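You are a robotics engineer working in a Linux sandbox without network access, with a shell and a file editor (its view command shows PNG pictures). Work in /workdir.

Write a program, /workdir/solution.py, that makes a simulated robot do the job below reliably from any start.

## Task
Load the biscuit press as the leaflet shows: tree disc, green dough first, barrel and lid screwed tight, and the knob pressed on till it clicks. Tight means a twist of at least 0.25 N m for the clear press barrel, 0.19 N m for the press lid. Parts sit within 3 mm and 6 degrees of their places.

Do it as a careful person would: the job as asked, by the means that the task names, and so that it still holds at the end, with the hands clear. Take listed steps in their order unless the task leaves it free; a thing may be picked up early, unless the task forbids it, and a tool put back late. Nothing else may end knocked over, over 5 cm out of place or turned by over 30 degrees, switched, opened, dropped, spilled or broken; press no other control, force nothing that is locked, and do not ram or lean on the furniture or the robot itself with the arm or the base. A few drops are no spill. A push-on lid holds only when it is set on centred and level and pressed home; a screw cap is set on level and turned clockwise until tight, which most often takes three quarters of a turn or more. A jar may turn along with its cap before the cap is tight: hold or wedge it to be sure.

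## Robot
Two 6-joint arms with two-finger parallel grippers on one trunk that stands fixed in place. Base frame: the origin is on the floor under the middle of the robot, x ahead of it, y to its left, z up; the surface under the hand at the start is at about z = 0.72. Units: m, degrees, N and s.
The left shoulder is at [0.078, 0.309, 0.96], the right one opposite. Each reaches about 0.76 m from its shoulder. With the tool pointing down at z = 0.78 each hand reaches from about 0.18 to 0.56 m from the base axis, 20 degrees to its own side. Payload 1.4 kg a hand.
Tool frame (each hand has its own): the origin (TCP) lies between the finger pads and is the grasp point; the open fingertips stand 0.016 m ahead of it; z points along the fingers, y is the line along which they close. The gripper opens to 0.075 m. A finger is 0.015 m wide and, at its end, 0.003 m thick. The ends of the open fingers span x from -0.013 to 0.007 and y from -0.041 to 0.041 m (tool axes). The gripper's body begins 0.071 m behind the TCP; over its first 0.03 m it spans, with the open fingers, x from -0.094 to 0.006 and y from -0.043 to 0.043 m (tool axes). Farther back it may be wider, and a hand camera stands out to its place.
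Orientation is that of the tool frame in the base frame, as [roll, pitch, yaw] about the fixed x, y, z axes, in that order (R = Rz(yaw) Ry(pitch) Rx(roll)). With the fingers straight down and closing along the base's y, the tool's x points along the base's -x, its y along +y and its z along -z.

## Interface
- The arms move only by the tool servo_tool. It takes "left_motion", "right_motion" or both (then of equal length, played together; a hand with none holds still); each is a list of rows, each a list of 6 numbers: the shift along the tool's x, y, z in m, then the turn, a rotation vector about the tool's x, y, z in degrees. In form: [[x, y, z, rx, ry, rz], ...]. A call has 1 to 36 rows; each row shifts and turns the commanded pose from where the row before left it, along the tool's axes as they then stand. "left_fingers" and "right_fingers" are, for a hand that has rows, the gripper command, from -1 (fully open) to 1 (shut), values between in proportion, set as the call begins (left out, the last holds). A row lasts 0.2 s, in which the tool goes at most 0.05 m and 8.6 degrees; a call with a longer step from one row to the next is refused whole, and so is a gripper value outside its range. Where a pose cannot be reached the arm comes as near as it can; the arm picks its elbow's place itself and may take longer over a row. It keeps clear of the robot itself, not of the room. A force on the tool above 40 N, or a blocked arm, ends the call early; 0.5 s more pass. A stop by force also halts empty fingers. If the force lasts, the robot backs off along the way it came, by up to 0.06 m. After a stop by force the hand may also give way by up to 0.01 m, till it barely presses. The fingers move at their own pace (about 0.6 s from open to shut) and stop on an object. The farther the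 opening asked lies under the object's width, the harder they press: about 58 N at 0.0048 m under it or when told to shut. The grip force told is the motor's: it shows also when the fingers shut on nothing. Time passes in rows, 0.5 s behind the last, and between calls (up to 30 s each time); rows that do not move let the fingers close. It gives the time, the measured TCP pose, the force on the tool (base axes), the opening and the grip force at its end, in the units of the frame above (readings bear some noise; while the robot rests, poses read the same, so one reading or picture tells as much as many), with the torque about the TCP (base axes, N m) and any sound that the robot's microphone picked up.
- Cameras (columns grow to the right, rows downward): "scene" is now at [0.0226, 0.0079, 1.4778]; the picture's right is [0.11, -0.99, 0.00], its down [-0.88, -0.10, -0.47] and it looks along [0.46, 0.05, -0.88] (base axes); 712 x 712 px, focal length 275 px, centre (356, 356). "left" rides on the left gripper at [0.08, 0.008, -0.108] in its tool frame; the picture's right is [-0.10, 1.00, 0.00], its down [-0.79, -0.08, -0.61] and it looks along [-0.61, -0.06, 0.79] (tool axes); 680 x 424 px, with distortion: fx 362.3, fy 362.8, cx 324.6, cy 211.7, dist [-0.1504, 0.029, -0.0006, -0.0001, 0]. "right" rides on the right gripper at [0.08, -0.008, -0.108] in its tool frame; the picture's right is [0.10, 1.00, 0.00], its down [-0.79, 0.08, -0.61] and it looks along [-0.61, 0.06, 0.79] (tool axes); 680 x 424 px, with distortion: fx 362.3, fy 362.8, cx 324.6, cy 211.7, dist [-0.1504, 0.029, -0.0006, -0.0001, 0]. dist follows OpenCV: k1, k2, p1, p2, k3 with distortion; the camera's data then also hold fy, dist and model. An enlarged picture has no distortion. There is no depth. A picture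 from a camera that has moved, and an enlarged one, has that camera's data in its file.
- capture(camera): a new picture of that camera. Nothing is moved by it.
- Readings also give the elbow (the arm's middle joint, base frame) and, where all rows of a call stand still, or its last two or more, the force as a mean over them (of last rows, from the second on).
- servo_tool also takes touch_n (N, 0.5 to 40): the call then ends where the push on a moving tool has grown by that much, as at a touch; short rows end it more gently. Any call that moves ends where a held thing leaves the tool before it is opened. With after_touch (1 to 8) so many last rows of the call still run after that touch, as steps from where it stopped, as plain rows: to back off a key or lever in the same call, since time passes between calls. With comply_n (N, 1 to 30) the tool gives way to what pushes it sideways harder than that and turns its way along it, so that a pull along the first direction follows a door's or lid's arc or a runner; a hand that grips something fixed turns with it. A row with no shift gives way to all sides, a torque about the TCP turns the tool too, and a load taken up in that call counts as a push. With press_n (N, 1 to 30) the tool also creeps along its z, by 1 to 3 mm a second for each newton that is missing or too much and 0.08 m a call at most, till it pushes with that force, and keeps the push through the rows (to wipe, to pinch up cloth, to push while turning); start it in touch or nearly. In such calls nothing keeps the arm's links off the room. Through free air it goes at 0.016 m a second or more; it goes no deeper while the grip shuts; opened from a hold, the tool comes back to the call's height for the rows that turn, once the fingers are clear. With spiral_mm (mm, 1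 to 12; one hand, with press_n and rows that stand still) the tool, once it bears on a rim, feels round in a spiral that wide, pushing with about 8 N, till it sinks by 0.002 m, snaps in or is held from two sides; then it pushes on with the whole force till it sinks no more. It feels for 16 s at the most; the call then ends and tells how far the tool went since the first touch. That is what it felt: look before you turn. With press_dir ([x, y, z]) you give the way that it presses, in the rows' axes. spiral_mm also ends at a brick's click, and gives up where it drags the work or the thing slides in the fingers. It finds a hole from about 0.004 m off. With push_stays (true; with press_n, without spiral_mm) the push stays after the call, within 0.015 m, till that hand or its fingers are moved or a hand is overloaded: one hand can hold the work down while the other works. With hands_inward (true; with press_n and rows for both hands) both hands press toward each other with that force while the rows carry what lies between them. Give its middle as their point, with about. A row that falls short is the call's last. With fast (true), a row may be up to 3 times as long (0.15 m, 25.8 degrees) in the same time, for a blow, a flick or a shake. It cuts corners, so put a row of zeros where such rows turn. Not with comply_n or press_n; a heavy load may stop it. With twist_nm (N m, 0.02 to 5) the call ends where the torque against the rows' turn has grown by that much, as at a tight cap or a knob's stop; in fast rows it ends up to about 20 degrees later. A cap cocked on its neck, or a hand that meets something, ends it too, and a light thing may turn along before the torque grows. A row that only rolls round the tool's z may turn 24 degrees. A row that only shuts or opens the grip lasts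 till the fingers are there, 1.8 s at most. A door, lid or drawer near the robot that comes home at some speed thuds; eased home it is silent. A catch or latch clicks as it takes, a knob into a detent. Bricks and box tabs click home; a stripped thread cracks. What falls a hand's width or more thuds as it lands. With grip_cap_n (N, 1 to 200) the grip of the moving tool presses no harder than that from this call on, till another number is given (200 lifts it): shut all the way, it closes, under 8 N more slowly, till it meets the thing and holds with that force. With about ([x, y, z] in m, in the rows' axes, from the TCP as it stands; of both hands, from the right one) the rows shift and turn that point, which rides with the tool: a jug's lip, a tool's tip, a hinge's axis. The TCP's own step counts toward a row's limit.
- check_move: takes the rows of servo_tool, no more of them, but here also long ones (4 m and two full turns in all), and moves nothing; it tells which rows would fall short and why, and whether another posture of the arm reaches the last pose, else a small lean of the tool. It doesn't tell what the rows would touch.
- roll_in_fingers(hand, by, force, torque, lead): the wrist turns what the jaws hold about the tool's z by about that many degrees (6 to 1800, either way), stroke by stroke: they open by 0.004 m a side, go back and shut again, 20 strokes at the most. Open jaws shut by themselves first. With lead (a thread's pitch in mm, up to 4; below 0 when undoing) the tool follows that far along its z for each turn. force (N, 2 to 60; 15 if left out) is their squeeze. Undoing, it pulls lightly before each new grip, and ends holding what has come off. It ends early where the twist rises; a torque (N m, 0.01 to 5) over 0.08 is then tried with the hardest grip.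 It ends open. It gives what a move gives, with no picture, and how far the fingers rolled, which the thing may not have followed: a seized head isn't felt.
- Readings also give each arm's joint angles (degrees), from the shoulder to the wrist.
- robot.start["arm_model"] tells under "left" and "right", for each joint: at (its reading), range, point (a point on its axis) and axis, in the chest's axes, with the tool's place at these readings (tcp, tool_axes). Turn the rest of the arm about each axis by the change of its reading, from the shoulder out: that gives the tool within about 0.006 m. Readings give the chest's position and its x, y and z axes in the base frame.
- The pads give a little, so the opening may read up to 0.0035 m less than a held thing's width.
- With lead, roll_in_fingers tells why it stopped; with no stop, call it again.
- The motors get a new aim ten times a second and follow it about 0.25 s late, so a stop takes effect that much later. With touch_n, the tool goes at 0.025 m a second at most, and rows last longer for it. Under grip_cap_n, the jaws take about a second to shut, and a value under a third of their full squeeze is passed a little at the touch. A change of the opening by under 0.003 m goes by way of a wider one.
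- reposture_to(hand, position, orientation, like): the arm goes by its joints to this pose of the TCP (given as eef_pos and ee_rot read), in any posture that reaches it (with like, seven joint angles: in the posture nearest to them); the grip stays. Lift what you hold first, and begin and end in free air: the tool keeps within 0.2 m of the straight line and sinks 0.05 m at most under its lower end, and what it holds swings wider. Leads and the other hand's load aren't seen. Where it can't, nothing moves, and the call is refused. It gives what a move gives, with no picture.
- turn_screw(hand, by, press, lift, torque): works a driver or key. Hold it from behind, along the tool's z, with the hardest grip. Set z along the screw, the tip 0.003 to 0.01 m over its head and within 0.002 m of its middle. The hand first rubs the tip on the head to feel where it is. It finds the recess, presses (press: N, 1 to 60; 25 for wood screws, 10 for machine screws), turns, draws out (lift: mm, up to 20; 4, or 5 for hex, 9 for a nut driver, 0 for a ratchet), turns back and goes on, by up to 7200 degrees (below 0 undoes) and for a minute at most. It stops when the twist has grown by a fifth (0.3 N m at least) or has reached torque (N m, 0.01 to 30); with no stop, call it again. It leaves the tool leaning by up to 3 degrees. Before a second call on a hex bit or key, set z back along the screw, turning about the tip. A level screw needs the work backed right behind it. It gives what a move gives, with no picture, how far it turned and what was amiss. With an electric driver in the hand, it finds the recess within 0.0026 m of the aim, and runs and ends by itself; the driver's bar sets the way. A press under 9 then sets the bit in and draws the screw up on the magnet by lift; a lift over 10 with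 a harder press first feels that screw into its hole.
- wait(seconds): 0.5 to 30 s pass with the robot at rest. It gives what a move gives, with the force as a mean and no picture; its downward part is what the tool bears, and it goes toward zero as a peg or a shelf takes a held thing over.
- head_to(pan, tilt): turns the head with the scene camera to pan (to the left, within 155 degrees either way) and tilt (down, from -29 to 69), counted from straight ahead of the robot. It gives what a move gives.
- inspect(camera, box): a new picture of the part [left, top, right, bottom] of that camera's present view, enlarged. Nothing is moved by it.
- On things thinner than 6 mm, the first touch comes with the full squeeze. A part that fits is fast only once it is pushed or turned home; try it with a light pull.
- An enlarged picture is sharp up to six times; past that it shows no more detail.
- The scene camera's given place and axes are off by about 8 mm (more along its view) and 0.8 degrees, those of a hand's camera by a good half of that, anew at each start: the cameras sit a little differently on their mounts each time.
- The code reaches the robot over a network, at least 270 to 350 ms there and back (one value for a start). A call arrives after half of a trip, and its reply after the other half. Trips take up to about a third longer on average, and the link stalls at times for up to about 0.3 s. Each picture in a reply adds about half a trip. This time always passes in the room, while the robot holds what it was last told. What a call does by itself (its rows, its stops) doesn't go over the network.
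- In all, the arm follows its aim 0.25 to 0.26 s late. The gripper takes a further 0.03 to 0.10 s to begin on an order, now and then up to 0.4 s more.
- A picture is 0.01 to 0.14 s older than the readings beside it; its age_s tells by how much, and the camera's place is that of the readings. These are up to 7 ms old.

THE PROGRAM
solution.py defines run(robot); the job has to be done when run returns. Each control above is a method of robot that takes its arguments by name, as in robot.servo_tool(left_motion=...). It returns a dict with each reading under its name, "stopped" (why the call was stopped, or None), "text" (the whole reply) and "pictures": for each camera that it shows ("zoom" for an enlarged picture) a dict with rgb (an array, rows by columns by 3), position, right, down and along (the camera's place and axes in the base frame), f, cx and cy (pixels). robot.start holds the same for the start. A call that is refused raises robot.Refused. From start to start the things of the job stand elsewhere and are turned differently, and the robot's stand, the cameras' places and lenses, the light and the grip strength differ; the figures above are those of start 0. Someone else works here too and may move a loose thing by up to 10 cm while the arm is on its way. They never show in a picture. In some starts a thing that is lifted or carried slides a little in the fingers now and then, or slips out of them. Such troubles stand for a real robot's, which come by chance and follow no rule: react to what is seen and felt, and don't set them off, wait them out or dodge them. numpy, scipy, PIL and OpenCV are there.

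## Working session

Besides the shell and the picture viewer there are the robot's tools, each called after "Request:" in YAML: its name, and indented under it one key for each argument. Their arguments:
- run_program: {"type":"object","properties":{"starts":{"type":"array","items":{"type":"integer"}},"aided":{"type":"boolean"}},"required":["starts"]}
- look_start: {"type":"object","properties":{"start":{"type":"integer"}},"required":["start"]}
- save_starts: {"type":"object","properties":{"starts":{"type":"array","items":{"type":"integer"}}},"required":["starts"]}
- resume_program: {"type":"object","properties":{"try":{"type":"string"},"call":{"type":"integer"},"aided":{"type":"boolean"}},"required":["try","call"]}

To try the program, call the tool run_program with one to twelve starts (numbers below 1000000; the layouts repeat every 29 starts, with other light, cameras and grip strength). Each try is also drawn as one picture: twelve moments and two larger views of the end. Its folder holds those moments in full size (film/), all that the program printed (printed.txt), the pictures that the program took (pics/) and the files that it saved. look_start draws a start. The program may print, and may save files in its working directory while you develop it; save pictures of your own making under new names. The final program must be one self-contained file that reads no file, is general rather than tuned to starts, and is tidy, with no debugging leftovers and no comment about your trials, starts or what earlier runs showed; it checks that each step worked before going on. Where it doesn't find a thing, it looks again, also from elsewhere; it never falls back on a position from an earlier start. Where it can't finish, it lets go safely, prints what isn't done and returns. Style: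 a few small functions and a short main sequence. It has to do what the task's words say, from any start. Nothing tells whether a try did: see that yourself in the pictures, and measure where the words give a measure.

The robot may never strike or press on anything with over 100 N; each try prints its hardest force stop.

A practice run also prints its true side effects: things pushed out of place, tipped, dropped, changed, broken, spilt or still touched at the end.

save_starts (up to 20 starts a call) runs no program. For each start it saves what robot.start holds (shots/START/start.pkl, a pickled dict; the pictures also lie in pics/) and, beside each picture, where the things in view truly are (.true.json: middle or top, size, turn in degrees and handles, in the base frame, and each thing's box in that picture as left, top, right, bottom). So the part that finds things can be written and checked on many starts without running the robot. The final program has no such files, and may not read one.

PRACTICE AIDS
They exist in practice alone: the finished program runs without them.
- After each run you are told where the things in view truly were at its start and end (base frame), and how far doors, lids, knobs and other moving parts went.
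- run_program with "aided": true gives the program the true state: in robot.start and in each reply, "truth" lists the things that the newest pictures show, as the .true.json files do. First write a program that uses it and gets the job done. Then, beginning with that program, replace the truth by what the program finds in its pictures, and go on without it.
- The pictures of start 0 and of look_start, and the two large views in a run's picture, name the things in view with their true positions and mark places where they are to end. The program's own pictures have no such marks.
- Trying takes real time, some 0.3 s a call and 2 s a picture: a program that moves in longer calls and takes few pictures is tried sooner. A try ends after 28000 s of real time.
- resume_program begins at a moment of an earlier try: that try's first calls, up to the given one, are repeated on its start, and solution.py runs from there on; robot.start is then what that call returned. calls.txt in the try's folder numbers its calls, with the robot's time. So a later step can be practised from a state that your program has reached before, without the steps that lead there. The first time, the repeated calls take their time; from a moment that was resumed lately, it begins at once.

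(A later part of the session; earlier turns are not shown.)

```bash
cd /workdir && sed -n 1,520p solution.py
```

```text
"""Loads the biscuit press: tree disc, barrel, green dough, cream dough, plunger, lid, knob.

All parts are solids of revolution. They are found by fitting their outlines to enlarged pictures: first
from the head, then from the hand, which sees the part it holds and the place it goes to in one picture.
Lengths are in m and angles in degrees; a pose is a pair (position, rotation matrix) in the base frame.
"""
import re
from collections import namedtuple
from contextlib import suppress

import cv2
import numpy as np
from scipy.spatial.transform import Rotation

TABLE = 0.72
UP = np.array([0.0, 0.0, 1.0])
MM = 0.001


class Trouble(Exception):
    """A step did not work."""


# ---------------------------------------------------------------- geometry

def norm(v):
    return np.linalg.norm(v, axis=-1)


def unit(v):
    return v / np.maximum(norm(v), 1e-12)[..., None]


def turn(vector):
    """The rotation matrix for a rotation vector; turn_of is its inverse."""
    return Rotation.from_rotvec(np.array(vector, float), degrees=True).as_matrix()


def turn_of(R):
    return Rotation.from_matrix(R).as_rotvec(degrees=True)


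def angle(a, b):
    return np.degrees(np.arctan2(norm(np.cross(a, b)), a @ b))


def swing(a, b):
    """The smallest rotation that takes direction a to direction b."""
    return turn(unit(np.cross(a, b) + [1e-12, 0, 0]) * angle(a, b))


def flat(v):
    return v * [1, 1, 0]


def heading(v):
    return np.degrees(np.arctan2(v[1], v[0]))


def facing(yaw, lean=0.0):
    """The tool pointing down with its jaws level, then leaning so that it points toward yaw."""
    return turn([0, 0, yaw]) @ turn([0, 180 - lean, 0])


def chain(outer, inner):
    """The pose that inner has when it is counted from outer."""
    return outer[0] + outer[1] @ inner[0], outer[1] @ inner[1]


def camera_pose(picture):
    axes = np.array([picture["right"], picture["down"], picture["along"]]).T
    return np.array(picture["position"]), Rotation.from_matrix(axes).as_matrix()


def row(start, end):
    """The row of servo_tool that leads from one pose to another."""
    return np.r_[(end[0] - start[0]) @ start[1], turn_of(start[1].T @ end[1])].round(7).tolist()


def between(start, end, step, degrees=8.0):
    """Evenly spaced poses after start, up to end."""
    shift, twist = end[0] - start[0], turn_of(start[1].T @ end[1])
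    n = int(np.ceil(max(norm(shift) / step, norm(twist) / degrees, 1)))
    return [(start[0] + shift * k / n, start[1] @ turn(twist * k / n)) for k in range(1, n + 1)]


def grid(spans, steps):
    """Points from -span to span along each axis."""
    axes = [np.arange(-int(span / step), int(span / step) + 1) * step for span, step in zip(spans, steps)]
    return np.stack(np.meshgrid(*axes), -1).reshape(-1, len(axes))


# ---------------------------------------------------------------- the parts

OUTLINE, CREASE, RING = range(3)   # kinds of contour
# A colour is a hue, how far that may be off, and the least and greatest saturation.
RED, GREEN, CREAM = (343, 30, 0.28, 1), (125, 50, 0.22, 1), (52, 26, 0.12, 0.62)
YELLOW, PINK, REDDISH = (48, 16, 0.55, 1), (336, 24, 0.2, 0.62), (2, 11, 0.28, 1)


class Shape:
    """A solid of revolution: its half section as (radius, height) in mm, its sharp corners and printed rings."""

    def __init__(self, name, colour, section, creases=(), rings=()):
        self.name, self.colour, self.creases = name, colour, creases
        self.section, self.rings = np.array(section) * MM, np.array(rings) * MM
        self.radius, self.height = self.section.max(0)

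    def radius_at(self, height):
        """The greatest radius from that height up."""
        return self.section[self.section[:, 1] >= min(height, self.height - 3 * MM), 0].max()

    def hit(self, eye, points):
        """For each point, the least t at which eye + t (point - eye) meets the surface."""
        (r0, z0), (r1, z1) = self.section.T, np.roll(self.section, -1, 0).T
        d = (points - eye)[..., None]
        across, toward, off = d[:, 0] ** 2 + d[:, 1] ** 2, d[:, 0] * eye[0] + d[:, 1] * eye[1], eye[:2] @ eye[:2]
        with np.errstate(all="ignore"):
            t = (z0 - eye[2]) / d[:, 2]
            r = np.sqrt(across * t * t + 2 * toward * t + off)
            first = np.where((z0 == z1) & ((r - r0) * (r - r1) <= 0) & (t > 0), t, np.inf)
            slope = (r1 - r0) / (z1 - z0)
            r_eye, r_step = r0 + slope * (eye[2] - z0), slope * d[:, 2]
            a, b, c = across - r_step ** 2, toward - r_eye * r_step, off - r_eye ** 2
            for sign in (-1, 1):
                t = (sign * np.sqrt(b * b - a * c) - b) / a
                z = eye[2] + t * d[:, 2]
                first = np.where(((z - z0) * (z - z1) <= 0) & (t > 0) & (r0 + r1 > 0), np.minimum(first, t), first)
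        return first.min(1)

    def lines(self, eye, spacing):
        """Rows of (radius, height, bearing, radial and upward run, corner number): all that may be a contour."""
        near, rows = np.arctan2(eye[1], eye[0]), []
        for i, (r, z) in enumerate([*self.section, *[(self.radius + 0.07 * MM, z) for z in self.rings]]):
            n = int(2 * np.pi * r / spacing)
            rows += [(r, z, near + 2 * np.pi * (k + 0.5) / n, 0, 0, i) for k in range(n)]
        for (r, z), (dr, dz) in zip(self.section, np.roll(self.section, -1, 0) - self.section):
            graze = (r + dr / dz * (eye[2] - z)) / norm(eye[:2]) if dz and r + dr / 2 else 1
            n = round(np.hypot(dr, dz) / spacing) if abs(graze) < 1 else 0
            rows += [(r + dr * (k + 0.5) / n, z + dz * (k + 0.5) / n, near + side * np.arccos(graze), dr, dz, -1)
                     for side in (-1, 1) for k in range(n)]
        return np.array(rows)

    def contour(self, eye, spacing):
        """The contour seen from eye, in the part's frame: points, outward normals and kinds."""
        r, z, bearing, dr, dz, corner = self.lines(eye, spacing).T
        c, s = np.cos(bearing), np.sin(bearing)
        points = np.c_[r * c, r * s, z]
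        along = np.where((corner >= 0)[:, None], np.c_[-s, c, dz], np.c_[dr * c, dr * s, dz])
        normals, distance = unit(np.cross(along, points - eye)), norm(points - eye)
        ahead, behind = self.hit(eye, points + normals * 3e-5), self.hit(eye, points - normals * 3e-5)
        normals[behind > ahead] *= -1
        front, back = (np.minimum(ahead, behind) - 1) * distance, (np.maximum(ahead, behind) - 1) * distance
        crease = np.isin(corner, self.creases) & (back > -0.2 * MM)
        kinds = np.where(corner >= len(self.section), RING, np.where(np.isinf(back), OUTLINE, CREASE))
        keep = (kinds == RING) | (abs(front) < 2 * MM) & (crease | (back > 4 * MM))
        return points[keep], normals[keep], kinds[keep]

    def hides(self, eye, points):
        """Which points lie behind the part. The one with printed rings is clear."""
        return (self.hit(eye, points) < 0.997) & (len(self.rings) == 0)


class Stack:
    """Parts on one axis, given as (shape, height of its underside), seen as one."""

    def __init__(self, parts):
        self.rings = np.concatenate([shape.rings + z for shape, z in parts])
        self.name, self.colour, self.parts = "press", None if len(self.rings) else RED, parts
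        self.radius, self.height = np.max([(shape.radius, z + shape.height) for shape, z in parts], 0)

    def radius_at(self, height):
        return max(shape.radius_at(height - z) for shape, z in self.parts if height < z + shape.height + MM)

    def contour(self, eye, spacing):
        pieces = [(z, *shape.contour(eye - z * UP, spacing)) for shape, z in self.parts if shape in (FOOT, BARREL, LID)]
        points, normals, kinds = (np.concatenate(c) for c in zip(*[(p + z * UP, n, k) for z, p, n, k in pieces]))
        nearer = points + unit(eye - points) * 2 * MM
        keep = ~np.any([shape.hides(eye - z * UP, nearer - z * UP) for shape, z in self.parts], 0)
        return points[keep], normals[keep], kinds[keep]

    def hides(self, eye, points):
        return np.any([shape.hit(eye - z * UP, points - z * UP) < 0.997 for shape, z in self.parts], 0)


DISC_SECTION = [(0, 0), (23.5, 0), (23.5, 2.5), (0, 2.5)]
ROLL_SECTION = [(0, 0), (17.3, 0), (18.4, 1.1), (18.75, 17), (18.5, 31.8), (17.8, 33.1), (16.5, 33.8), (0, 33.8)]
FOOT = Shape("press foot", RED, [(33, 0), (35.8, 0), (35.9, 3), (28.45, 12), (28.45, 25.8), (25.5, 25.8),
                                 (24.5, 24.8), (24.5, 14), (19, 14), (19, 8), (26, 8)], creases=(4, 5))
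DISC, STAR, HEART = (Shape(name + " disc", colour, DISC_SECTION)
                     for name, colour in (("tree", GREEN), ("star", YELLOW), ("heart", PINK)))
BARREL = Shape("press barrel", None, [(20.5, 0.8), (23.3, 0), (23.8, 1), (23.8, 97), (23.3, 97.8), (20.5, 97)],
               creases=(5,), rings=range(19, 80, 10))
ROLLS = GREEN_ROLL, CREAM_ROLL = [Shape(name + " dough roll", colour, ROLL_SECTION)
                                  for name, colour in (("green", GREEN), ("cream", CREAM))]
PLUNGER = Shape("press plunger", None, [(0, 0), (19.9, 0), (19.9, 10), (19, 11), (6, 11), (6, 79.2), (3.9, 80),
                                        (3.8, 92), (2, 93.6), (0, 93.6)], creases=(2,))
LID = Shape("press lid", RED, [(25, 0), (28, 0), (28, 14.2), (25.7, 16.9), (6.4, 16.9), (6.4, 10.8), (7.8, 9.4),
                               (25, 9.4)], creases=(4, 6))
KNOB = Shape("plunger knob", RED, [(4.3, 0), (13, 0), (14.3, 11), (19, 13.5), (19, 21), (13.7, 25.2), (0, 25.5),
                                   (0, 12), (4.3, 12)], creases=(1, 4))


class Body(namedtuple("Body", "shape base axis match", defaults=(UP, 0.0))):
    """A part at a place: the middle of its underside, its axis, and the share of its contour that was seen."""

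    def at(self, height):
        return self.base + self.axis * height

    @property
    def middle(self):
        return self.at(self.shape.height / 2)

    @property
    def seen(self):
        return self.match > (0.33 if len(self.shape.rings) else 0.47)

    @property
    def reversed(self):
        return self._replace(base=self.at(self.shape.height), axis=-self.axis)

    def carried(self, pose):
        return self._replace(base=pose[0] + pose[1] @ self.base, axis=pose[1] @ self.axis)

    def seen_from(self, pose):
        return self._replace(base=(self.base - pose[0]) @ pose[1], axis=self.axis @ pose[1])

    def contour(self, eye, spacing):
        R = swing(UP, self.axis)
        points, normals, kinds = self.shape.contour((eye - self.base) @ R, spacing)
        return points @ R.T + self.base, normals @ R.T, kinds

    def hides(self, eye, points):
        R = swing(UP, self.axis)
        return self.shape.hides((eye - self.base) @ R, (points - self.base) @ R)


def centred(shape, middle, axis, match=0.0):
    return Body(shape, middle - axis * shape.height / 2, axis, match)


# ---------------------------------------------------------------- seeing

# The planes that bound a finger, as normal and distance (mm) in the tool frame, y counted from its pad.
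FINGER_FACES = np.array([(1, 0, 0, 7.7), (0, 0, 1, 16.7), (-1, 0, 0.79, 19.5), (0, -1, 0, 0.5), (0, 1, 0.2, 6.6)])


def balanced(rgb):
    """The picture without the colour cast that its greyest pixels show."""
    some = rgb[::7, ::7].reshape(-1, 3) + 1.0
    some = some[(some.min(1) > 0.7 * some.max(1)) & (some.min(1) > 60) & (some.max(1) < 250)]
    cast = np.median(some / some.mean(1, keepdims=True), 0) if len(some) > 200 else 1
    return np.float32(rgb / cast)


class View:
    """An enlarged picture and the pose of its camera. `jaws` gives the tool's pose and opening, if it is in view."""

    def __init__(self, picture, pose, jaws=None):
        self.rgb = balanced(picture["rgb"])
        self.f, self.centre = picture["f"], np.array([picture["cx"], picture["cy"]]) - 0.5
        self.eye, self.R = pose
        self.size = np.array(self.rgb.shape[1::-1])
        self.jaws, self.maps = jaws, {}

    def pixels(self, points):
        v = (points - self.eye) @ self.R
        return v[..., :2] / np.maximum(v[..., 2:], MM) * self.f + self.centre

    def pitch(self, point):
        """The length that one pixel covers at a point."""
        return max((point - self.eye) @ self.R[:, 2], 0.05) / self.f

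    def toward(self, point, height):
        """The point at that height which is seen in the same direction."""
        return self.eye + (point - self.eye) * (height - self.eye[2]) / (point[2] - self.eye[2])

    def behind_fingers(self, points):
        (p, R, width), hidden = self.jaws, False
        limits = FINGER_FACES[:, 3] * MM + FINGER_FACES[:, 1] * width / 2
        for faces in (FINGER_FACES[:, :3] @ R.T, FINGER_FACES[:, :3] * [1, -1, 1] @ R.T):
            rate = (points - self.eye) @ faces.T
            t = (limits - faces @ (self.eye - p)) / (rate + 1e-12)
            hidden |= np.where(rate < 0, t, 0).max(1) < np.minimum(np.where(rate >= 0, t, 1).min(1), 1)
        return hidden

    def shows(self, points, others=()):
        """Which points are in the picture, hidden neither by the fingers nor by the other bodies."""
        uv = self.pixels(points)
        seen = ((uv > 4) & (uv < self.size - 5)).all(-1)
        if self.jaws:
            seen &= ~self.behind_fingers(points)
        for other in others:
            seen &= ~other.hides(self.eye, points)
        return seen

    def coloured(self, colour):
        """Per pixel, how much it has that colour, from 0 to 1."""
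        if colour not in self.maps:
            hue, spread, least, most = colour
            h, s, v = cv2.split(cv2.cvtColor(cv2.GaussianBlur(self.rgb, (0, 0), 0.8), cv2.COLOR_RGB2HSV))
            off = abs((h - hue + 180) % 360 - 180)
            self.maps[colour] = np.clip(0.5 + 7 * (s - least), 0, 1) * ((off < spread) & (s <= most) & (v > 25))
        return self.maps[colour]

    def grain(self, colour, blur):
        """Per pixel, the direction of edges as (cos, sin) of the doubled angle, fading where there are none."""
        if (colour, blur) not in self.maps:
            image = cv2.GaussianBlur(self.coloured(colour) if colour else np.log(self.rgb + 30), (0, 0), 0.7)
            gx, gy = np.atleast_3d(cv2.Sobel(image, -1, 1, 0), cv2.Sobel(image, -1, 0, 1))
            xx, yy, xy = (np.einsum("ijk,ijk->ij", a, b) / a.shape[2] for a, b in ((gx, gx), (gy, gy), (gx, gy)))
            tensor = cv2.GaussianBlur(np.dstack([xx - yy, 2 * xy, xx + yy]), (0, 0), 0.7)
            floor = 2.0 if colour else 3 * np.median(tensor[..., 2]) + 1e-3
            self.maps[colour, blur] = cv2.GaussianBlur(tensor[..., :2] / (tensor[..., 2:] + floor), (0, 0), blur)
        return self.maps[colour, blur]

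    def busy(self, colour):
        """Per pixel, whether that colour or, with none, a good many edges are close by."""
        if colour:
            return cv2.dilate(self.coloured(colour), np.ones((41, 41)))
        return np.float32(cv2.blur(norm(self.grain(None, 1.0)), (41, 41)) > 0.15)

    def bare(self):
        """Per pixel, whether it is on the bare table top: the largest patch that is light, grey and even."""
        rgb = cv2.GaussianBlur(self.rgb, (0, 0), 1.2) + 10
        even = norm(cv2.morphologyEx(np.log(rgb), cv2.MORPH_GRADIENT, np.ones((4, 4)))) < 0.2
        grey = np.uint8(even & (rgb.min(2) > 0.72 * rgb.max(2)) & (rgb.mean(2) > 0.58 * np.median(rgb)))
        patches = cv2.connectedComponents(cv2.erode(grey, np.ones((9, 9))))[1]
        return np.float32(patches == 1 + np.bincount(patches.ravel(), minlength=2)[1:].argmax())


def sample(image, uv):
    return cv2.remap(image, uv.astype(np.float32), None, cv2.INTER_LINEAR)


def agreement(view, contour, shifts, colour, blur):
    """How well a contour runs along the picture's edges after each of the shifts, from -1 to 1."""
    points, normals, kinds = contour
    n = unit(view.pixels(points + normals * 1e-4) - view.pixels(points))
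    doubled, scores = np.c_[n[:, 0] ** 2 - n[:, 1] ** 2, 2 * n[:, 0] * n[:, 1]], []
    for some in np.array_split(shifts, len(shifts) // 2000 + 1):
        uv = view.pixels(points + some[:, None])
        score = np.einsum("ijk,jk->i", sample(view.grain(colour, blur), uv), doubled) / len(points)
        scores.append(score * sample(view.coloured(colour), uv - n * (2 + 2 * blur)).mean(1) if colour else score)
    return np.concatenate(scores)


def search(view, guess, shifts, step, others=()):
    """The guess, moved by the best of the shifts."""
    points, normals, kinds = guess.contour(view.eye, 4 * MM if guess.shape is BARREL else 2 * MM)
    keep = view.shows(points, others) & ((kinds == OUTLINE) | (guess.shape.colour is None))
    if keep.sum() < 15:
        return guess._replace(match=0.0)
    blur = max(0.5, round(step / view.pitch(guess.middle)) / 2)
    scores = agreement(view, (points[keep], normals[keep], kinds[keep]), shifts, guess.shape.colour, blur)
    return guess._replace(base=guess.base + shifts[scores.argmax()], match=scores.max())


def edge_offsets(view, uv, n, rings, reach):
    """Along each normal: how many pixels off the clearest edge (or dark line) lies, and how clear it is."""
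    steps = np.arange(-np.ceil(reach) - 3, np.ceil(reach) + 3.1, 0.5)
    across = uv[:, None] + steps[:, None] * n[:, None]
    strip = np.mean([sample(view.rgb, across + k * n[:, None, ::-1] * [1, -1]) for k in (-1.5, -0.5, 0.5, 1.5)], 0)
    grey = strip[..., 1] + strip[..., 2]
    line = np.minimum(grey[:, :-10], grey[:, 10:]) / 2 + (grey[:, :-10] + grey[:, 10:]) / 4 - grey[:, 5:-5]
    clear = np.where(rings[:, None], line, norm(strip[:, 7:-3] - strip[:, 3:-7]))
    before, peak, after, steps = clear[:, :-2], clear[:, 1:-1], clear[:, 2:], steps[6:-6]
    peaks = np.maximum(peak, 0) * ((peak >= before) & (peak >= after))
    best = np.arange(len(uv)), np.argmax(np.sqrt(peaks) * np.exp(-0.5 * (steps / reach) ** 2), 1)
    fine = (before - after)[best] / np.minimum((before + after - 2 * peak)[best], -1e-6)
    return steps[best[1]] + 0.25 * np.clip(fine, -1, 1), peaks[best]


def snap(view, contour, pivot, reach, play, tilted):
    """The small shift and turn about pivot that lay a contour on the picture's edges, and the share that fits.

    play gives how far the result may stray (m, degrees); tilted is the turn already used up."""
    points, normals, kinds = contour
    uv = view.pixels(points)
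    n = (view.pixels(points + normals * 1e-4) - uv) / 1e-4
    offsets, clear = edge_offsets(view, uv, unit(n), kinds == RING, reach)
    J = np.c_[normals, np.radians(np.cross(points - pivot, normals))] * norm(n)[:, None]
    prior, x = np.repeat(2 / np.array(play), 3) ** 2, np.zeros(6)
    for scale in np.geomspace(reach, max(reach / 5, 0.4), 8):
        w = clear ** 2 / (clear ** 2 + 50) / (1 + ((offsets - J @ x) / scale) ** 2) ** 2
        x = np.linalg.solve((J.T * w) @ J + np.diag(prior), (J.T * w) @ offsets - prior * np.r_[0, 0, 0, tilted])
    return x[:3], x[3:], np.mean((abs(offsets - J @ x) < np.maximum(0.7, 0.2 * MM * norm(n))) & (clear > 4))


def fit(view, guess, slack=2 * MM, play=(0.02, 10), others=()):
    """The body near the guess whose contour lies on the picture's edges."""
    body, pitch = guess, view.pitch(guess.middle)
    for reach in np.geomspace(max(slack / pitch, 3), 2, 6):
        contour = body.contour(view.eye, max(3 * pitch, MM))
        keep = view.shows(contour[0], others)
        if keep.sum() < 15:
            return guess._replace(match=0.0)
        tilted = turn_of(swing(guess.axis, body.axis))
        shift, twist, match = snap(view, [c[keep] for c in contour], body.middle, reach, play, tilted)
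        body = centred(body.shape, body.middle + shift, turn(twist) @ body.axis, match)
    return body


def refine(view, guess, slack, play, others=()):
    """Like fit, but not misled by printed rings, which also fit one ring higher or lower."""
    found = [fit(view, guess, slack, play, others)]
    if len(guess.shape.rings):
        found += [fit(view, found[0]._replace(base=found[0].at(k * 10 * MM)), MM, play, others) for k in (-1, 1)]
    return best(found)


def best(bodies):
    return max(bodies, key=lambda body: body.match)


def locate(view, guess, spread, depth, others=()):
    """Finds a part up to `spread` beside the guess and up to `depth` before or behind it."""
    step = max(spread / 20, 0.6 * MM)
    shifts = grid([spread, spread, depth], [step, step, 4 * MM]) @ swing(UP, guess.middle - view.eye).T
    return refine(view, search(view, guess, shifts, step, others), 1.5 * MM + step, (0.02, 10), others)


def seek(view, guess, spread, others=()):
    """Finds a part close to the guess or, as long as it fits only so-so, up to `spread` and some degrees off it."""
    found = locate(view, guess, 0.008, 0.004, others)
    for tilt in sorted(grid([7, 7, 0], [7, 7, 1]) @ swing(UP, guess.axis).T, key=norm):
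        for middle, share, far in ((guess.middle, 1, spread), (found.middle, 0.5, 0.004)):
            if found.match < (0.6 if len(guess.shape.rings) else 0.78):
                tilted = centred(guess.shape, middle, turn(share * tilt) @ guess.axis)
                found = best([found, locate(view, tilted, far, max(far / 2.5, 0.004), others)])
    return found


def swivel(view, guess, span):
    """The guess, turned about the vertical within so many degrees and shifted a little, where it fits best."""
    axes = turn(np.linspace(-0.6, 0.6, 9)[:, None] * span * UP) @ guess.axis
    shifts = grid([0.009, 0.009, 0], [MM, MM, 1])
    return best(search(view, centred(guess.shape, guess.middle, axis), shifts, MM) for axis in axes)


def scan(view, models, cells):
    """Shifts the models all over the cells, each 8 cm square; returns the bodies that fit best."""
    shape, shifts = models[0].shape, grid([0.04, 0.04, 0], [2 * MM, 2 * MM, 1])
    busy, rough = view.busy(shape.colour), []
    for guess in [model._replace(base=model.base + cell) for model in models for cell in cells]:
        some = shifts[sample(busy, view.pixels(guess.middle + shifts)[None])[0] > 0.5]
        rough += [search(view, guess, some, 1.5 * MM)] if len(some) else []
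    rough = sorted(rough, key=lambda body: -body.match)[:4 if shape.colour else 12]
    if len(models) > 1:
        rough = [swivel(view, body, 360 / len(models)) for body in rough]
    play = 0.015, 25 if shape in ROLLS or len(models) > 1 else 3
    found = [refine(view, body, 2 * MM, play) for body in rough if body.match > min(0.2, 250 * view.pitch(body.base))]
    for body in sorted(found, key=lambda body: -body.match)[:2 if len(shape.rings) else 0]:
        along = unit(view.toward(body.middle, body.base[2]) - body.base if len(models) < 2 else np.cross(body.axis, UP))
        found += [refine(view, body._replace(base=body.base + along * k * MM), 2 * MM, play)
                  for k in (-18, -12, -6, 6, 12, 18)]
    return found


# ---------------------------------------------------------------- an arm

WIDEST = 0.075
JOINT_RANGES = np.array([(-148, 62), (-88, 118), (30, 165), (-88, 88), (8, 172), (-118, 118)])
FRICTION = np.array([0.3, 0.75, 0.55, 0.4, 0.35, 0.35])  # degrees by which friction lets a joint trail its aim
STIFFNESS = np.radians([80, 80, 80, 10, 10, 10])         # N m per degree
MISREAD = np.array([0.2, 0.2, 0.2, 3.0, 3.0, 3.0])       # degrees by which a joint's reading may be off
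FINGERTIP = np.array([(-6, 0, 16), (7, 0, 16)]) * MM     # its corners in the tool frame
FINGER_EDGES = [((7, 2.75, 14.5), (7, 7.5, -12)), ((7, 7.5, -12), (7.2, 14.8, -30)), ((5, 0.26, 16), (-6, 0.26, 16)),
                ((6.5, 0.8, 15.5), (6.5, 1.7, 15.5)), ((-6, 0.26, 16), (-30.5, 0.68, -15))]   # mm, y from the pad


def forward(sign, q):
    """The tool pose of the left (sign 1) or right arm; the joints' axes; the TCP's way per radian of each."""
    axes = [(0, 0, -sign), (0, 1, 0), (0, 1, 0), (0, 1, 0), (0, 0, sign), (-sign, 0, 0)]
    links = [(0.02, 0, 0), (0, 0, 0.264), (0.245, 0, 0.06), (0.074, 0, 0), (0, 0, 0), (0.1663, 0, -0.044)]
    p, R, hinges = np.array([0.06, 0.3 * sign, 0.96]), np.eye(3), []
    for axis, link, degrees in zip(np.array(axes), links, q - [0, 0, 90, 0, 90, 0]):
        hinges.append((p, R @ axis))
        R = R @ turn(axis * degrees)
        p = p + R @ link
    places, axes = np.array(hinges).transpose(1, 0, 2)
    return (p, R @ turn([0, 90, 0])), axes, np.cross(axes, p - places)


def joints(sign, p, R):
    """The joint angles for one or many tool poses; NaN when out of reach."""
    wrist = p - R @ [0.044, 0, 0.1663] - [0.06, 0.3 * sign, 0.96]
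    swivel = np.arctan2(wrist[..., 1], wrist[..., 0])
    local = Rotation.from_rotvec(-swivel[..., None] * UP) * Rotation.from_matrix(R @ turn([0, -90, 0]))
    pitch, yaw, roll = local.as_euler("YZX").T
    x, z = norm(wrist[..., :2]) - 0.02 - 0.074 * np.cos(pitch), wrist[..., 2] + 0.074 * np.sin(pitch)
    upper, lower = 0.264, np.hypot(0.245, 0.06)
    with np.errstate(invalid="ignore"):
        bend = np.arccos((x * x + z * z - upper ** 2 - lower ** 2) / (2 * upper * lower))
    shoulder = np.arctan2(x, z) - np.arctan2(lower * np.sin(bend), upper + lower * np.cos(bend))
    elbow = bend + np.arctan2(0.06, 0.245)
    return np.degrees([-sign * swivel, shoulder, elbow, pitch - shoulder - elbow + np.pi / 2,
                       sign * yaw + np.pi / 2, -sign * roll]).T


def fit_fingers(view, width):
    """The camera's pose in the tool frame, from how it sees the fingers, and the share of their edges that fits."""
    ends = np.array(FINGER_EDGES) * MM + [0, width / 2, 0]
    start, end = np.concatenate([ends, ends * [1, -1, 1]]).transpose(1, 0, 2)
    points = np.concatenate([start + (end - start) * share for share in np.linspace(0.05, 0.95, 12)])
    normals = unit(np.cross(np.tile(end - start, (12, 1)), points - view.eye))
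    contour = points, normals, np.full(len(points), OUTLINE)
    shifts = grid([0.012, 0.014, 0.024], [MM, MM, 2 * MM]) @ view.R.T
    view.eye = view.eye - shifts[agreement(view, contour, shifts, None, 2.5).argmax()]
    for reach in (7, 5, 3, 2, 2):
        shift, twist, match = snap(view, contour, view.eye, reach, (0.02, 0.2), np.zeros(3))
        view.eye, view.R = view.eye - shift, turn(-twist) @ view.R
    return (view.eye, view.R), match


class Hand:
    """An arm with its gripper and camera. Its angles are the readings plus offsets that the camera finds."""

    def __init__(self, robot, side):
        self.robot, self.side, self.sign = robot, side, 1 if side == "left" else -1
```

```bash
cd /workdir && sed -n 520,960p solution.py
```

```text
        self.robot, self.side, self.sign = robot, side, 1 if side == "left" else -1
        self.reply, self.lens = robot.start, robot.capture(camera=side)["pictures"][side]
        (p, R), (eye, axes) = self.reading, camera_pose(self.lens)
        self.mount, self.mount_match = ((eye - p) @ R, R.T @ axes), 0.0   # the camera's pose in the tool frame
        self.offsets, self.doubt = np.zeros(6), np.diag(MISREAD ** 2)     # true less read angles; their covariance
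        self.aim, self.trail = self.angles, FRICTION   # the commanded angles; how far each joint lags behind them
        self.drift, self.unsure = np.zeros(3), 0.03    # where it sees things less where the head does; how far off
        self.bound, self.failed = [], []               # the orientation it last set out for; those that led to trouble
        self.held = None                               # the part in the fingers, in the tool frame

    def read(self, name):
        return np.array(self.reply[f"{self.side}_{name}"])

    @property
    def reading(self):
        return self.read("eef_pos"), Rotation.from_euler("xyz", self.read("ee_rot"), degrees=True).as_matrix()

    @property
    def angles(self):
        return joints(self.sign, *self.reading) + self.offsets

    @property
    def pose(self):
        return self.pose_at(self.angles)

    @property
    def width(self):
        return float(self.read("gripper_width"))

    @property
    def load(self):
        return self.held.carried(self.pose)

    def pose_at(self, q):
        return forward(self.sign, q)[0]

    def leeway(self, q):
        """The degrees left to the nearest joint limit."""
        low, high = JOINT_RANGES.T + self.offsets
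        return np.nan_to_num(np.minimum(q - low, high - q).min(-1), nan=-90)

    def outward(self, point):
        """The level way from the shoulder to a point."""
        return flat(point - [0.06, 0.3 * self.sign, 0])

    def line(self, start, end, step):
        return [joints(self.sign, *pose) for pose in between(start, end, step)]

    def follow(self, path, width=None):
        """Leads the aim through a list of joint angles."""
        if not np.isfinite(path).all():
            raise Trouble("a pose is out of reach")
        poses = [self.pose_at(self.aim - self.offsets)]
        for q in path:
            poses += between(poses[-1], self.pose_at(q - self.offsets), 0.048, 8.4)
        rows = [row(start, end) for start, end in zip(poses, poses[1:])]
        fingers = {} if width is None else {self.side + "_fingers": max(1 - 2 * float(width) / WIDEST, -1.0)}
        for k in range(0, len(rows), 36):
            motion = {self.side + "_motion": rows[k:k + 36]}
            verdict = self.robot.check_move(**motion)["text"] if len(rows) > 2 else ""
            if any(float(m) > 0.015 or float(d) > 5 for m, d in re.findall(r"by ([\d.]+) m and ([\d.]+) deg", verdict)):
                raise Trouble("a pose is out of reach")
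            self.reply = self.robot.servo_tool(**motion, **fingers)
            if self.reply["stopped"]:
                self.aim = self.angles
                raise Trouble(self.reply["stopped"])
            self.aim = joints(self.sign, *poses[:k + 37][-1]) + self.offsets
        if self.held and width is None and not self.grips(self.held.shape):
            raise Trouble(f"the {self.held.shape.name} has slipped")

    def meets_robot(self, pose):
        """Whether the arm would be held back by the robot's body at a pose, or a little nearer to the body."""
        q = joints(self.sign, pose[0] - [0.004, 0, 0], pose[1])
        rows = [row(self.pose_at(self.aim - self.offsets), self.pose_at(q - self.offsets))]
        verdict = self.robot.check_move(**{self.side + "_motion": rows})["text"]
        return "body" in verdict and "another posture" not in verdict

    def fingers(self, width):
        self.follow([self.aim], width)

    def solve(self, pose):
        q = joints(self.sign, *pose)
        if self.leeway(q) < -4:
            raise Trouble("a pose is out of reach")
        return q

    def go(self, pose, step=0.02, push=0.0):
        """Moves the aim in a line. With push, it ends so that the soft joints bear down with that many N."""
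        q = self.solve(pose)
        q = q - push * forward(self.sign, q)[2][:, 2] / STIFFNESS
        self.follow(self.line(self.pose_at(self.aim), self.pose_at(q), step))

    def nudge(self, pose, step=0.008, free=True):
        """A straight move that leads each joint, from the outset, by as much as its friction makes it trail."""
        before, gap, q = self.angles, self.aim - self.angles, self.solve(pose)
        way = np.clip((q - before) / (0.7 * FRICTION), -1, 1)
        lead = np.clip(gap + way * np.maximum(self.trail - np.sign(way) * gap, 0), -1.3 * self.trail, 1.3 * self.trail)
        start = before + 0.2 * gap + 0.8 * lead
        self.follow([start, *self.line(self.pose_at(start), self.pose_at(q + lead), step)])
        if free:
            self.learn(np.sign(way) * ((self.angles - before) * way > 0.25))

    def learn(self, way):
        """After a free move in which the joints last turned that way: corrects what is known of aim and friction."""
        gap = np.clip(self.aim - self.angles, -2 * self.trail, 2 * self.trail)
        surplus = way * gap - abs(way) * self.trail
        self.aim = self.angles + gap - 0.25 * way * surplus
        self.trail = np.clip(self.trail + 0.1 * surplus, 0.5 * FRICTION, 2 * FRICTION)

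    def settle(self, pose, within, tries, point=(0, 0, 0), step=0.008):
        """Nudges till a point of the tool frame is within so many mm (x, y, z) of its goal, or something resists."""
        for _ in range(tries):
            p, R = self.pose
            if norm((pose[0] - p + (pose[1] - R) @ point) / within) < MM and norm(turn_of(R.T @ pose[1])) < 1.5:
                break
            self.nudge(pose, step)
            if self.read("force")[2] > 18:
                break

    def zoom(self, points, margin):
        """An enlarged picture of points that are given in the tool frame."""
        v, lens = (points - self.mount[0]) @ self.mount[1], self.lens
        depth, size = np.maximum(v[:, 2:], 0.05), np.array(lens["rgb"].shape[1::-1])
        xy = np.concatenate([(v[:, :2] + k * margin) / depth for k in (-1, 1)])
        uv = xy * (1 + lens["dist"][0] * np.minimum(norm(xy)[:, None] ** 2, 1)) * lens["f"] + [lens["cx"], lens["cy"]]
        low, high = np.clip([uv.min(0), uv.max(0)], 0, size)
        half = size / 2 * max(*((high - low) / size), 0.17)
        middle = np.clip((low + high) / 2, half, size - half)
        box = [int(x) for x in (*(middle - half), *(middle + half))]
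        return self.robot.inspect(camera=self.side, box=box)["pictures"]["zoom"]

    def look(self, bodies, margin):
        """A view that takes in the bodies and a margin around them."""
        (p, R), camera = self.pose, chain(self.pose, self.mount)
        points = np.concatenate([body.contour(camera[0], 8 * MM)[0] for body in bodies])
        return View(self.zoom((points - p) @ R, margin), camera, (p, R, self.width))

    def calibrate(self):
        """Finds where the camera truly sits, unless that is known already."""
        if self.mount_match < 0.8:
            view = View(self.zoom(np.zeros((1, 3)), 0.042), self.mount)
            self.mount, self.mount_match = max(fit_fingers(view, self.width), (self.mount, self.mount_match),
                                               key=lambda fitted: fitted[1])

    def own(self, body):
        """A body that the head has seen, where this hand expects it."""
        return body._replace(base=body.base + self.drift)

    def level(self, seen, blur):
        """Learns the offsets from an upright body whose tilt was measured to `blur` degrees; returns it as now seen."""
        pose, axes, _ = forward(self.sign, self.angles)
        H, P = axes[:, :2].T, self.doubt + np.diag((0.08 * MISREAD) ** 2)
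        tilt, weight = turn_of(swing(seen.axis, UP))[:2], np.linalg.inv(H @ P @ H.T + np.eye(2) * blur ** 2)
        gain = P @ H.T @ weight * (seen.match > 0.55) / max(tilt @ weight @ tilt / 16, 1)
        self.offsets, self.aim, self.doubt = self.offsets + gain @ tilt, self.aim + gain @ tilt, P - gain @ H @ P
        return seen.seen_from(pose).carried(self.pose)

    def compare(self, seen, known):
        """Learns the drift from a body that hand and head have both seen, unless it has been moved in between."""
        change, limit = seen.middle - self.own(known).middle, 0.028 + self.unsure
        if norm(change) > limit:
            self.drift = self.drift + unit(change) * 0.008
            raise Trouble(f"the {seen.shape.name} is not where it was")
        self.drift, self.unsure = self.drift + change, 0.0

    def grips(self, shape):
        return abs(self.width + 2 * MM - FITS[shape].width) < 4 * MM


# ---------------------------------------------------------------- planning

PAD = np.array([0.001, 0.0, 0.012])       # the point between the pads through which a gripped part's axis runs
INLAND = 0.36                             # from this x on, a carried part is well over the table
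THREADS = {BARREL: 0.0045, LID: 0.0045}   # how much higher a part sits before it is screwed down
LEANS = {BARREL: 15, PLUNGER: 30}         # the most that the tool may lean as it puts a part in, if not 45
ROBOT = np.array([(-10, 0, 0.86, 10.16), (0.06, 0.3, 1, 0.05), (0.06, -0.3, 1, 0.05)])   # trunk and shoulders as posts

# The fingertips' height on a part, its width there, its height in the press, and its height as it enters.
Fit = namedtuple("Fit", "tips width seat mouth")
FITS = {shape: Fit(*np.array(mm) * MM) for shape, mm in {
    FOOT: (13, 57, 0, 0), DISC: (-4, 47, 13.5, 25.8), BARREL: (74, 48, 16.7, 25.8), GREEN_ROLL: (20, 37, 16, 114.3),
    CREAM_ROLL: (20, 37, 50, 114.3), PLUNGER: (48, 12, 84, 114.3), LID: (3.5, 56, 105.2, 177.6),
    KNOB: (8, 38, 165.5, 177.6)}.items()}


def opening(shape):
    return min(FITS[shape].width + 0.03, WIDEST)


def hand_hull(width):
    """Balls (x, y, z, radius) in the tool frame that stand for the fingers, gripper, wrist and camera."""
    levels = [(16, -6, 4.5, -3), (3, -16, 4, 1), (-10, -27, 6, 2), (-35, -46, 14, 4), (-64, -70, 26, 6)]
    fingers = [(x, side * (width / MM / 2 + y), z, r) for z, back, y, r in levels
               for x in np.linspace(back, 7, 3) for side in (-1, 0, 1)]
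    boxes = [((-44, 0, -85), (45, 45, 12), 10), ((-44, 0, -150), (12, 12, 35), 24), ((88, 0, -120), (9, 16, 9), 19),
             ((35, 0, -135), (25, 1, 1), 15)]
    balls = [np.c_[grid(half, half) + middle, np.full(27, r)] for middle, half, r in boxes]
    return np.concatenate([fingers, *balls]) * MM


def balls_of(body):
    """Balls (x, y, z, radius) that cover a body."""
    heights = np.linspace(0, body.shape.height, 2 + int(body.shape.height / 0.025))
    return np.array([(*body.at(z), body.shape.radius_at(z)) for z in heights])


def posts_of(body):
    """Upright cylinders (x, y, top, radius) that cover a body."""
    posts = balls_of(body)
    posts[:, 2] += posts[:, 3] * norm(flat(body.axis))
    posts[:-1, 2] = np.maximum(posts[:-1, 2], posts[1:, 2])
    return posts


def clearance(p, R, hull, posts):
    """For each tool pose: how far the hull stays from the posts, and how far above the table."""
    points = p[:, None] + hull[:, :3] @ R.transpose(0, 2, 1)
    beside = np.hypot(points[..., :1] - posts[:, 0], points[..., 1:2] - posts[:, 1]) - posts[:, 3]
    apart = np.maximum(beside, points[..., 2:] - posts[:, 2]).min(2, initial=1.0)
    return (apart - hull[:, 3]).min(1), (points[..., 2] - hull[:, 3]).min(1) - TABLE


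def gripped(shape, lean):
    """A part in the tool frame, gripped with the tool leaning against its axis."""
    axis = UP @ facing(0, lean)
    corner = 0.0065 * abs(axis[0]) + 0.004 * abs(axis[2])
    height = min(FITS[shape].tips + corner, shape.height - 0.003 - corner if abs(lean) > 70 else 1)
    return Body(shape, PAD - axis * height, axis)


def pose_for(held, place, R):
    """The tool pose nearest to orientation R that brings a held part to a place."""
    R = swing(R @ held.axis, place.axis) @ R
    return place.base - R @ held.base, R


def lookout(hand, p, R, sight):
    """Draws tool positions back till the camera has the point `sight` well in its picture."""
    eye, along = p + R @ hand.mount[0], R @ hand.mount[1][:, 2]
    ahead, steepest = unit(flat(along)), np.minimum(np.arcsin(-along[..., 2]) + np.radians(21), 1.5)
    short = (eye - sight)[..., 2] / np.tan(steepest) - ((sight - eye) * ahead).sum(-1)
    return p - ahead * np.clip(short, 0, 0.16)[..., None]


def approach(hand, held, place, rise, sight, posts, aside=0.0):
    """The best side from which to come down on a place: its score, and the pose from which to look first.

    A part in the hand would hide the sight, so that pose may lie aside."""
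    R = turn(np.arange(0, 360, 10)[:, None] * place.axis) @ swing(held.axis, place.axis)
    p = place.base - R @ held.base
    first = lookout(hand, p + UP * (rise + 0.015 + (0 if aside else 2.5 * hand.unsure)), R, sight) + R[..., 1] * aside
    stops = [p, p + UP * rise / 2, p + UP * rise, (p + UP * rise + first) / 2, first]
    q = np.array([joints(hand.sign, stop + hand.drift, R) for stop in stops])
    score, free, bent = np.full(len(R), -np.inf), hand.leeway(q).min(0), q[..., 2].min(0)
    ok, hull = (free > 2) & (bent > 40), hand_hull(opening(held.shape))
    if ok.any():
        apart, above = np.min([clearance(stop[ok], R[ok], hull, posts) for stop in stops], 0)
        for stop in stops[3:] if aside else []:
            apart = np.minimum(apart, clearance(stop[ok], R[ok], balls_of(held), posts)[0])
        room = np.minimum(apart, 6 * above) / MM
        ease = np.minimum(free, 20) + np.minimum(bent, 60) - abs(q[0, :, 5]) / 10 - abs(q[0, :, 4] - 90) / 5
        ease -= 400 * np.maximum(INLAND - first[:, 0], 0) if aside else 0
        ease -= 150 * abs(R[:, 2, 1]) + 16 * sum(norm(turn_of(R @ failed.T)) < 30 for failed in hand.failed) ** 1.5
        score[ok] = np.where(room < 6, room - 30, np.minimum(room, 12) + (np.minimum(room, 30) + ease[ok]) / 4)
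    return score.max(), (first[score.argmax()] + hand.drift, R[score.argmax()])


def delivery(hand, held, place, posts):
    """The approach for a part that is held."""
    sight = np.r_[place.base[:2], TABLE]
    return max((approach(hand, held, place, 0.015, sight, posts, aside) for aside in (-0.06, 0.06)),
               key=lambda option: option[0])


def raised(hand, pose, height):
    """Joint angles for the pose lifted to at least that height, and drawn in or out as far as the reach asks."""
    p = np.r_[pose[0][:2], max(pose[0][2], height)]
    q = joints(hand.sign, p - np.outer(sorted(np.arange(-0.1, 0.3, 0.01), key=abs), unit(hand.outward(p))), pose[1])
    return q[np.minimum(hand.leeway(q), 1).argmax()]


def travel(hand, pose, posts, width=None):
    """Goes up, across and down to a pose, as low as the things on the table allow."""
    hand.bound = [pose[1]]
    hull, ways = np.concatenate([hand_hull(WIDEST)] + ([balls_of(hand.held)] if hand.held else [])), []
    tall = posts[:, 2] > TABLE + 0.25
    for height in np.arange(TABLE + 0.05, TABLE + 0.37, 0.02):
        ends = np.array([raised(hand, hand.pose, height), raised(hand, pose, height)])
        if hand.leeway(ends).min() > -2:
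            across = np.linspace(*ends, 2 + int(np.ptp(ends, axis=0).max() / (4 if hand.held else 5)))
            p, R = map(np.array, zip(*[hand.pose_at(q) for q in across]))
            room = min(np.min(clearance(p - hand.drift, R, hull, posts[~tall])), 0.03)
            ways.append((room + min(clearance(p - hand.drift, R, hull, posts[tall])[0].min(), 0.005), across))
    if not ways:
        raise Trouble("no way leads there")
    across = max(ways, key=lambda way: way[0])[1]
    hand.follow([*hand.line(hand.pose, hand.pose_at(across[0]), 0.025), *across], width)
    hand.learn(np.sign(across[-1] - across[0]) * (abs(across[-1] - across[0]) > 2))
    hand.settle(pose, (8, 8, 8), 1, step=0.02)


# ---------------------------------------------------------------- the table

CELLS = np.mgrid[18:75:8, -64:65:8, :1].reshape(3, -1).T * 0.01 + UP * TABLE
PLAN = (np.mgrid[10:100, -70:71, :1] * 0.01).reshape(3, 90, 141).transpose(1, 2, 0) + UP * TABLE   # a point per cm
# The tilts at which a part that has fallen may come to rest.
TILTS = {DISC: [26], BARREL: [90], GREEN_ROLL: [22, 90], CREAM_ROLL: [22, 90], PLUNGER: [100], LID: [180, 90],
         KNOB: [180, 64]}
# For the pale parts, the weights of: contour fitted, edges on all sides, edges in all, colour inside.
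WEIGHTS = {BARREL: (1.6, 0.8, 0, 0), PLUNGER: (0.97, 0.48, 0.48, -1), CREAM_ROLL: (0.55, 1.1, 0, 0)}


def panorama(robot, pan):
    """An enlarged view of the table from the head."""
    robot.head_to(pan=pan, tilt=60)
    lens = robot.start["pictures"]["scene"]
    side, middle, top = int(0.8 * lens["f"]), int(lens["cx"]), int(lens["cy"] - 0.42 * lens["f"])
    left, right = (robot.inspect(camera="scene", box=[x, top, x + side, top + side])["pictures"]["zoom"]
                   for x in (middle - side, middle))
    exposure = np.median((left["rgb"][:, -4:].mean(1) + 1) / (right["rgb"][:, :4].mean(1) + 1), 0)
    return View({**left, "rgb": np.hstack([left["rgb"], right["rgb"] * exposure])}, camera_pose(left))


def resting(shape, axis=UP, floor=0.0):
    """The part with that axis, resting on a floor with its middle over the origin."""
    r, z = shape.section.T
    drop = ((shape.height / 2 - z) * axis[2] + r * norm(flat(axis))).max()
    return centred(shape, UP * (floor + drop), axis)


def stances(shape):
    """The ways in which a part may rest, in groups, the likeliest first."""
    yield [resting(shape, floor=0.02 if shape in (DISC, STAR, HEART) else 0)]
    for tilt in TILTS.get(shape, []):
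        count = int(np.ceil(150 * shape.height * np.sin(np.radians(tilt)) + 6 * (tilt < 170)))
        yield [resting(shape, turn(UP * 360 * k / count) @ turn([0, tilt, 0]) @ UP) for k in range(count)]


def proof(view, body):
    """How surely a body is seen; 1 or more is sure. The press must show its red foot, the plunger no colour."""
    if isinstance(body.shape, Stack):
        red = search(view, body._replace(shape=FOOT), grid([3 * MM, 3 * MM, 0], [MM, MM, 1]), 1.5 * MM).match
        return (red > 0.06) * body.match / (0.43 if len(body.shape.rings) else 0.57)
    points, normals, kinds = body.contour(view.eye, 1.5 * MM)
    sectors = heading((normals @ view.R).T) // 45
    every, *each = [agreement(view, (points[some], normals[some], kinds[some]), np.zeros((1, 3)), None, 0.5)[0]
                    for some in [slice(None)] + [sectors == k for k in set(sectors)]]
    inside = sample(view.rgb, view.pixels(points - 2 * MM * normals)[None])[0][kinds == OUTLINE] + 1
    signs = body.match, np.mean(each), every, np.mean(1 - inside.min(1) / inside.max(1))
    return np.dot(WEIGHTS.get(body.shape, (0.5, 1, 0, 0)), signs) + 0.03 * (body.axis[2] > 0.98)


def mistaken(view, body):
    """Whether a green part is more like the other one: the disc has a hole in its middle, the roll has none."""
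    core = view.pixels(body.middle + grid([3 * MM, 3 * MM, 0], [MM, MM, 1]))
    solid = sample(view.coloured(GREEN), core[None]).mean() > 0.7
    return body.shape is (DISC if solid else GREEN_ROLL)


def spot(view, groups, cells, taken, vain):
    """The part, resting like one of the models in the cells, with its proof as match.

    It is not where other bodies stand, and less likely behind them or where a hand has looked in vain."""
    found = [groups[0][0]]
    for models in groups:
        for body in scan(view, models, cells):
            axis = body.axis if angle(body.axis, UP) > 12 else UP
            middle = view.toward(body.middle, TABLE + models[0].middle[2])
            place = view.toward(middle, max(middle[2], TABLE + 0.015))
            apart = [norm(flat(place - other.middle)) / (body.shape.radius + other.shape.radius) for other in taken]
            if norm(middle - body.middle) < 0.05 and min(apart, default=1) > 0.8:
                doubts = [other.hides(view.eye, middle[None])[0] for other in taken]
                doubts += [other.shape is body.shape and norm(middle - other.middle) < 0.02 for other in vain]
                doubts += [abs(angle(body.axis, UP) - angle(models[0].axis, UP)) > 15]
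                sure = proof(view, body) - 0.2 * any(doubts) - 0.5 * mistaken(view, body)
                found.append(centred(body.shape, middle, axis, sure))
    return best(found)


def likeliest(view, body):
    """The body, or the same part resting there in another way if that is seen more surely."""
    groups = stances(body.shape) if body.shape.colour and body.shape in TILTS and body.match < 0.9 else []
    rivals = [rival for models in groups for rival in scan(view, models, [body.middle - models[0].middle])]
    return max([body, *rivals], key=lambda rival: proof(view, rival) + rival.match + 0.05 * (rival is body))


def wrong_way(view, barrel):
    """Whether the barrel is the other way round. Only the end that takes the lid is bevelled inside."""
    slant, edges = angle(view.eye - barrel.middle, barrel.axis), []
    near = barrel if slant < 90 else barrel.reversed
    ring = turn(np.arange(360)[:, None] * near.axis) @ swing(UP, near.axis)[:, 0]
    for radius, height in np.array([(20.5, 98), (21.5, 98), (20.5, 97)]) * MM:
        points = near.at(height) + ring * radius
        step = 0.2 * MM * unit(np.cross(np.cross(near.axis, ring), points - view.eye))
        outer, inner = sample(view.rgb, view.pixels(np.array([points + step, points - step])))
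        edges.append(np.sqrt(norm(((outer - inner) * view.shows(points)[:, None]).reshape(-1, 15, 3).mean(1))).mean())
    bevel = (edges[1] + edges[2]) / 2 / (edges[0] + 1e-6)
    return bevel < 0.7 if slant < 60 else bevel > 1.2 and slant > 120


class Bench:
    """The robot, where the loose parts are, and which parts are in the press."""

    def __init__(self, robot):
        self.robot, self.hands = robot, [Hand(robot, side) for side in ("left", "right")]
        self.parts, self.vain = {}, []                # loose parts as the head sees them; those no hand found there
        self.placed = []                              # parts as they were set down on the table
        self.loaded, self.needed = {FOOT: 0.0}, FOOT  # the heights of the parts in the press; the next one
        self.fixed, self.room = ROBOT, None           # other obstacles; how far the table is bare around each point

    def stack(self, *more):
        """The loaded parts, and more as they would sit if just put in."""
        added = {shape: FITS[shape].seat + THREADS.get(shape, 0) for shape in more}
        return Stack(list({**added, **self.loaded}.items()))

    @property
    def press(self):
        return self.parts[FOOT]._replace(shape=self.stack())

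    @property
    def holder(self):
        return next((hand for hand in self.hands if hand.held), None)

    def by_reach(self, shape):
        return sorted(self.hands, key=lambda hand: norm(hand.outward(self.parts[shape].base)))

    def bodies(self, *without):
        return [body._replace(shape=self.stack(self.needed)) if shape is FOOT else body
                for shape, body in self.parts.items() if shape not in without]

    def posts(self, *without):
        return np.concatenate([self.fixed] + [posts_of(body) for body in self.bodies(*without)])

    def park(self, hand):
        """Takes a hand out of the head's view; what it holds stays low and above the table."""
        pose = np.array([0.31, 0.51 * hand.sign, 0.97]), facing(40 * hand.sign, 10)
        if hand.held and not hand.grips(hand.held.shape):
            self.parts[hand.held.shape], hand.held = Body(hand.held.shape, flat(hand.load.middle) + UP * TABLE), None
        if hand.held:
            p = np.array([0.4, 0.38 * hand.sign, TABLE + 0.14 + FITS[hand.held.shape].tips])
            pose = hand.pose_at(raised(hand, (p, swing(hand.outward(hand.pose[0]), hand.outward(p)) @ hand.pose[1]), 0))
```

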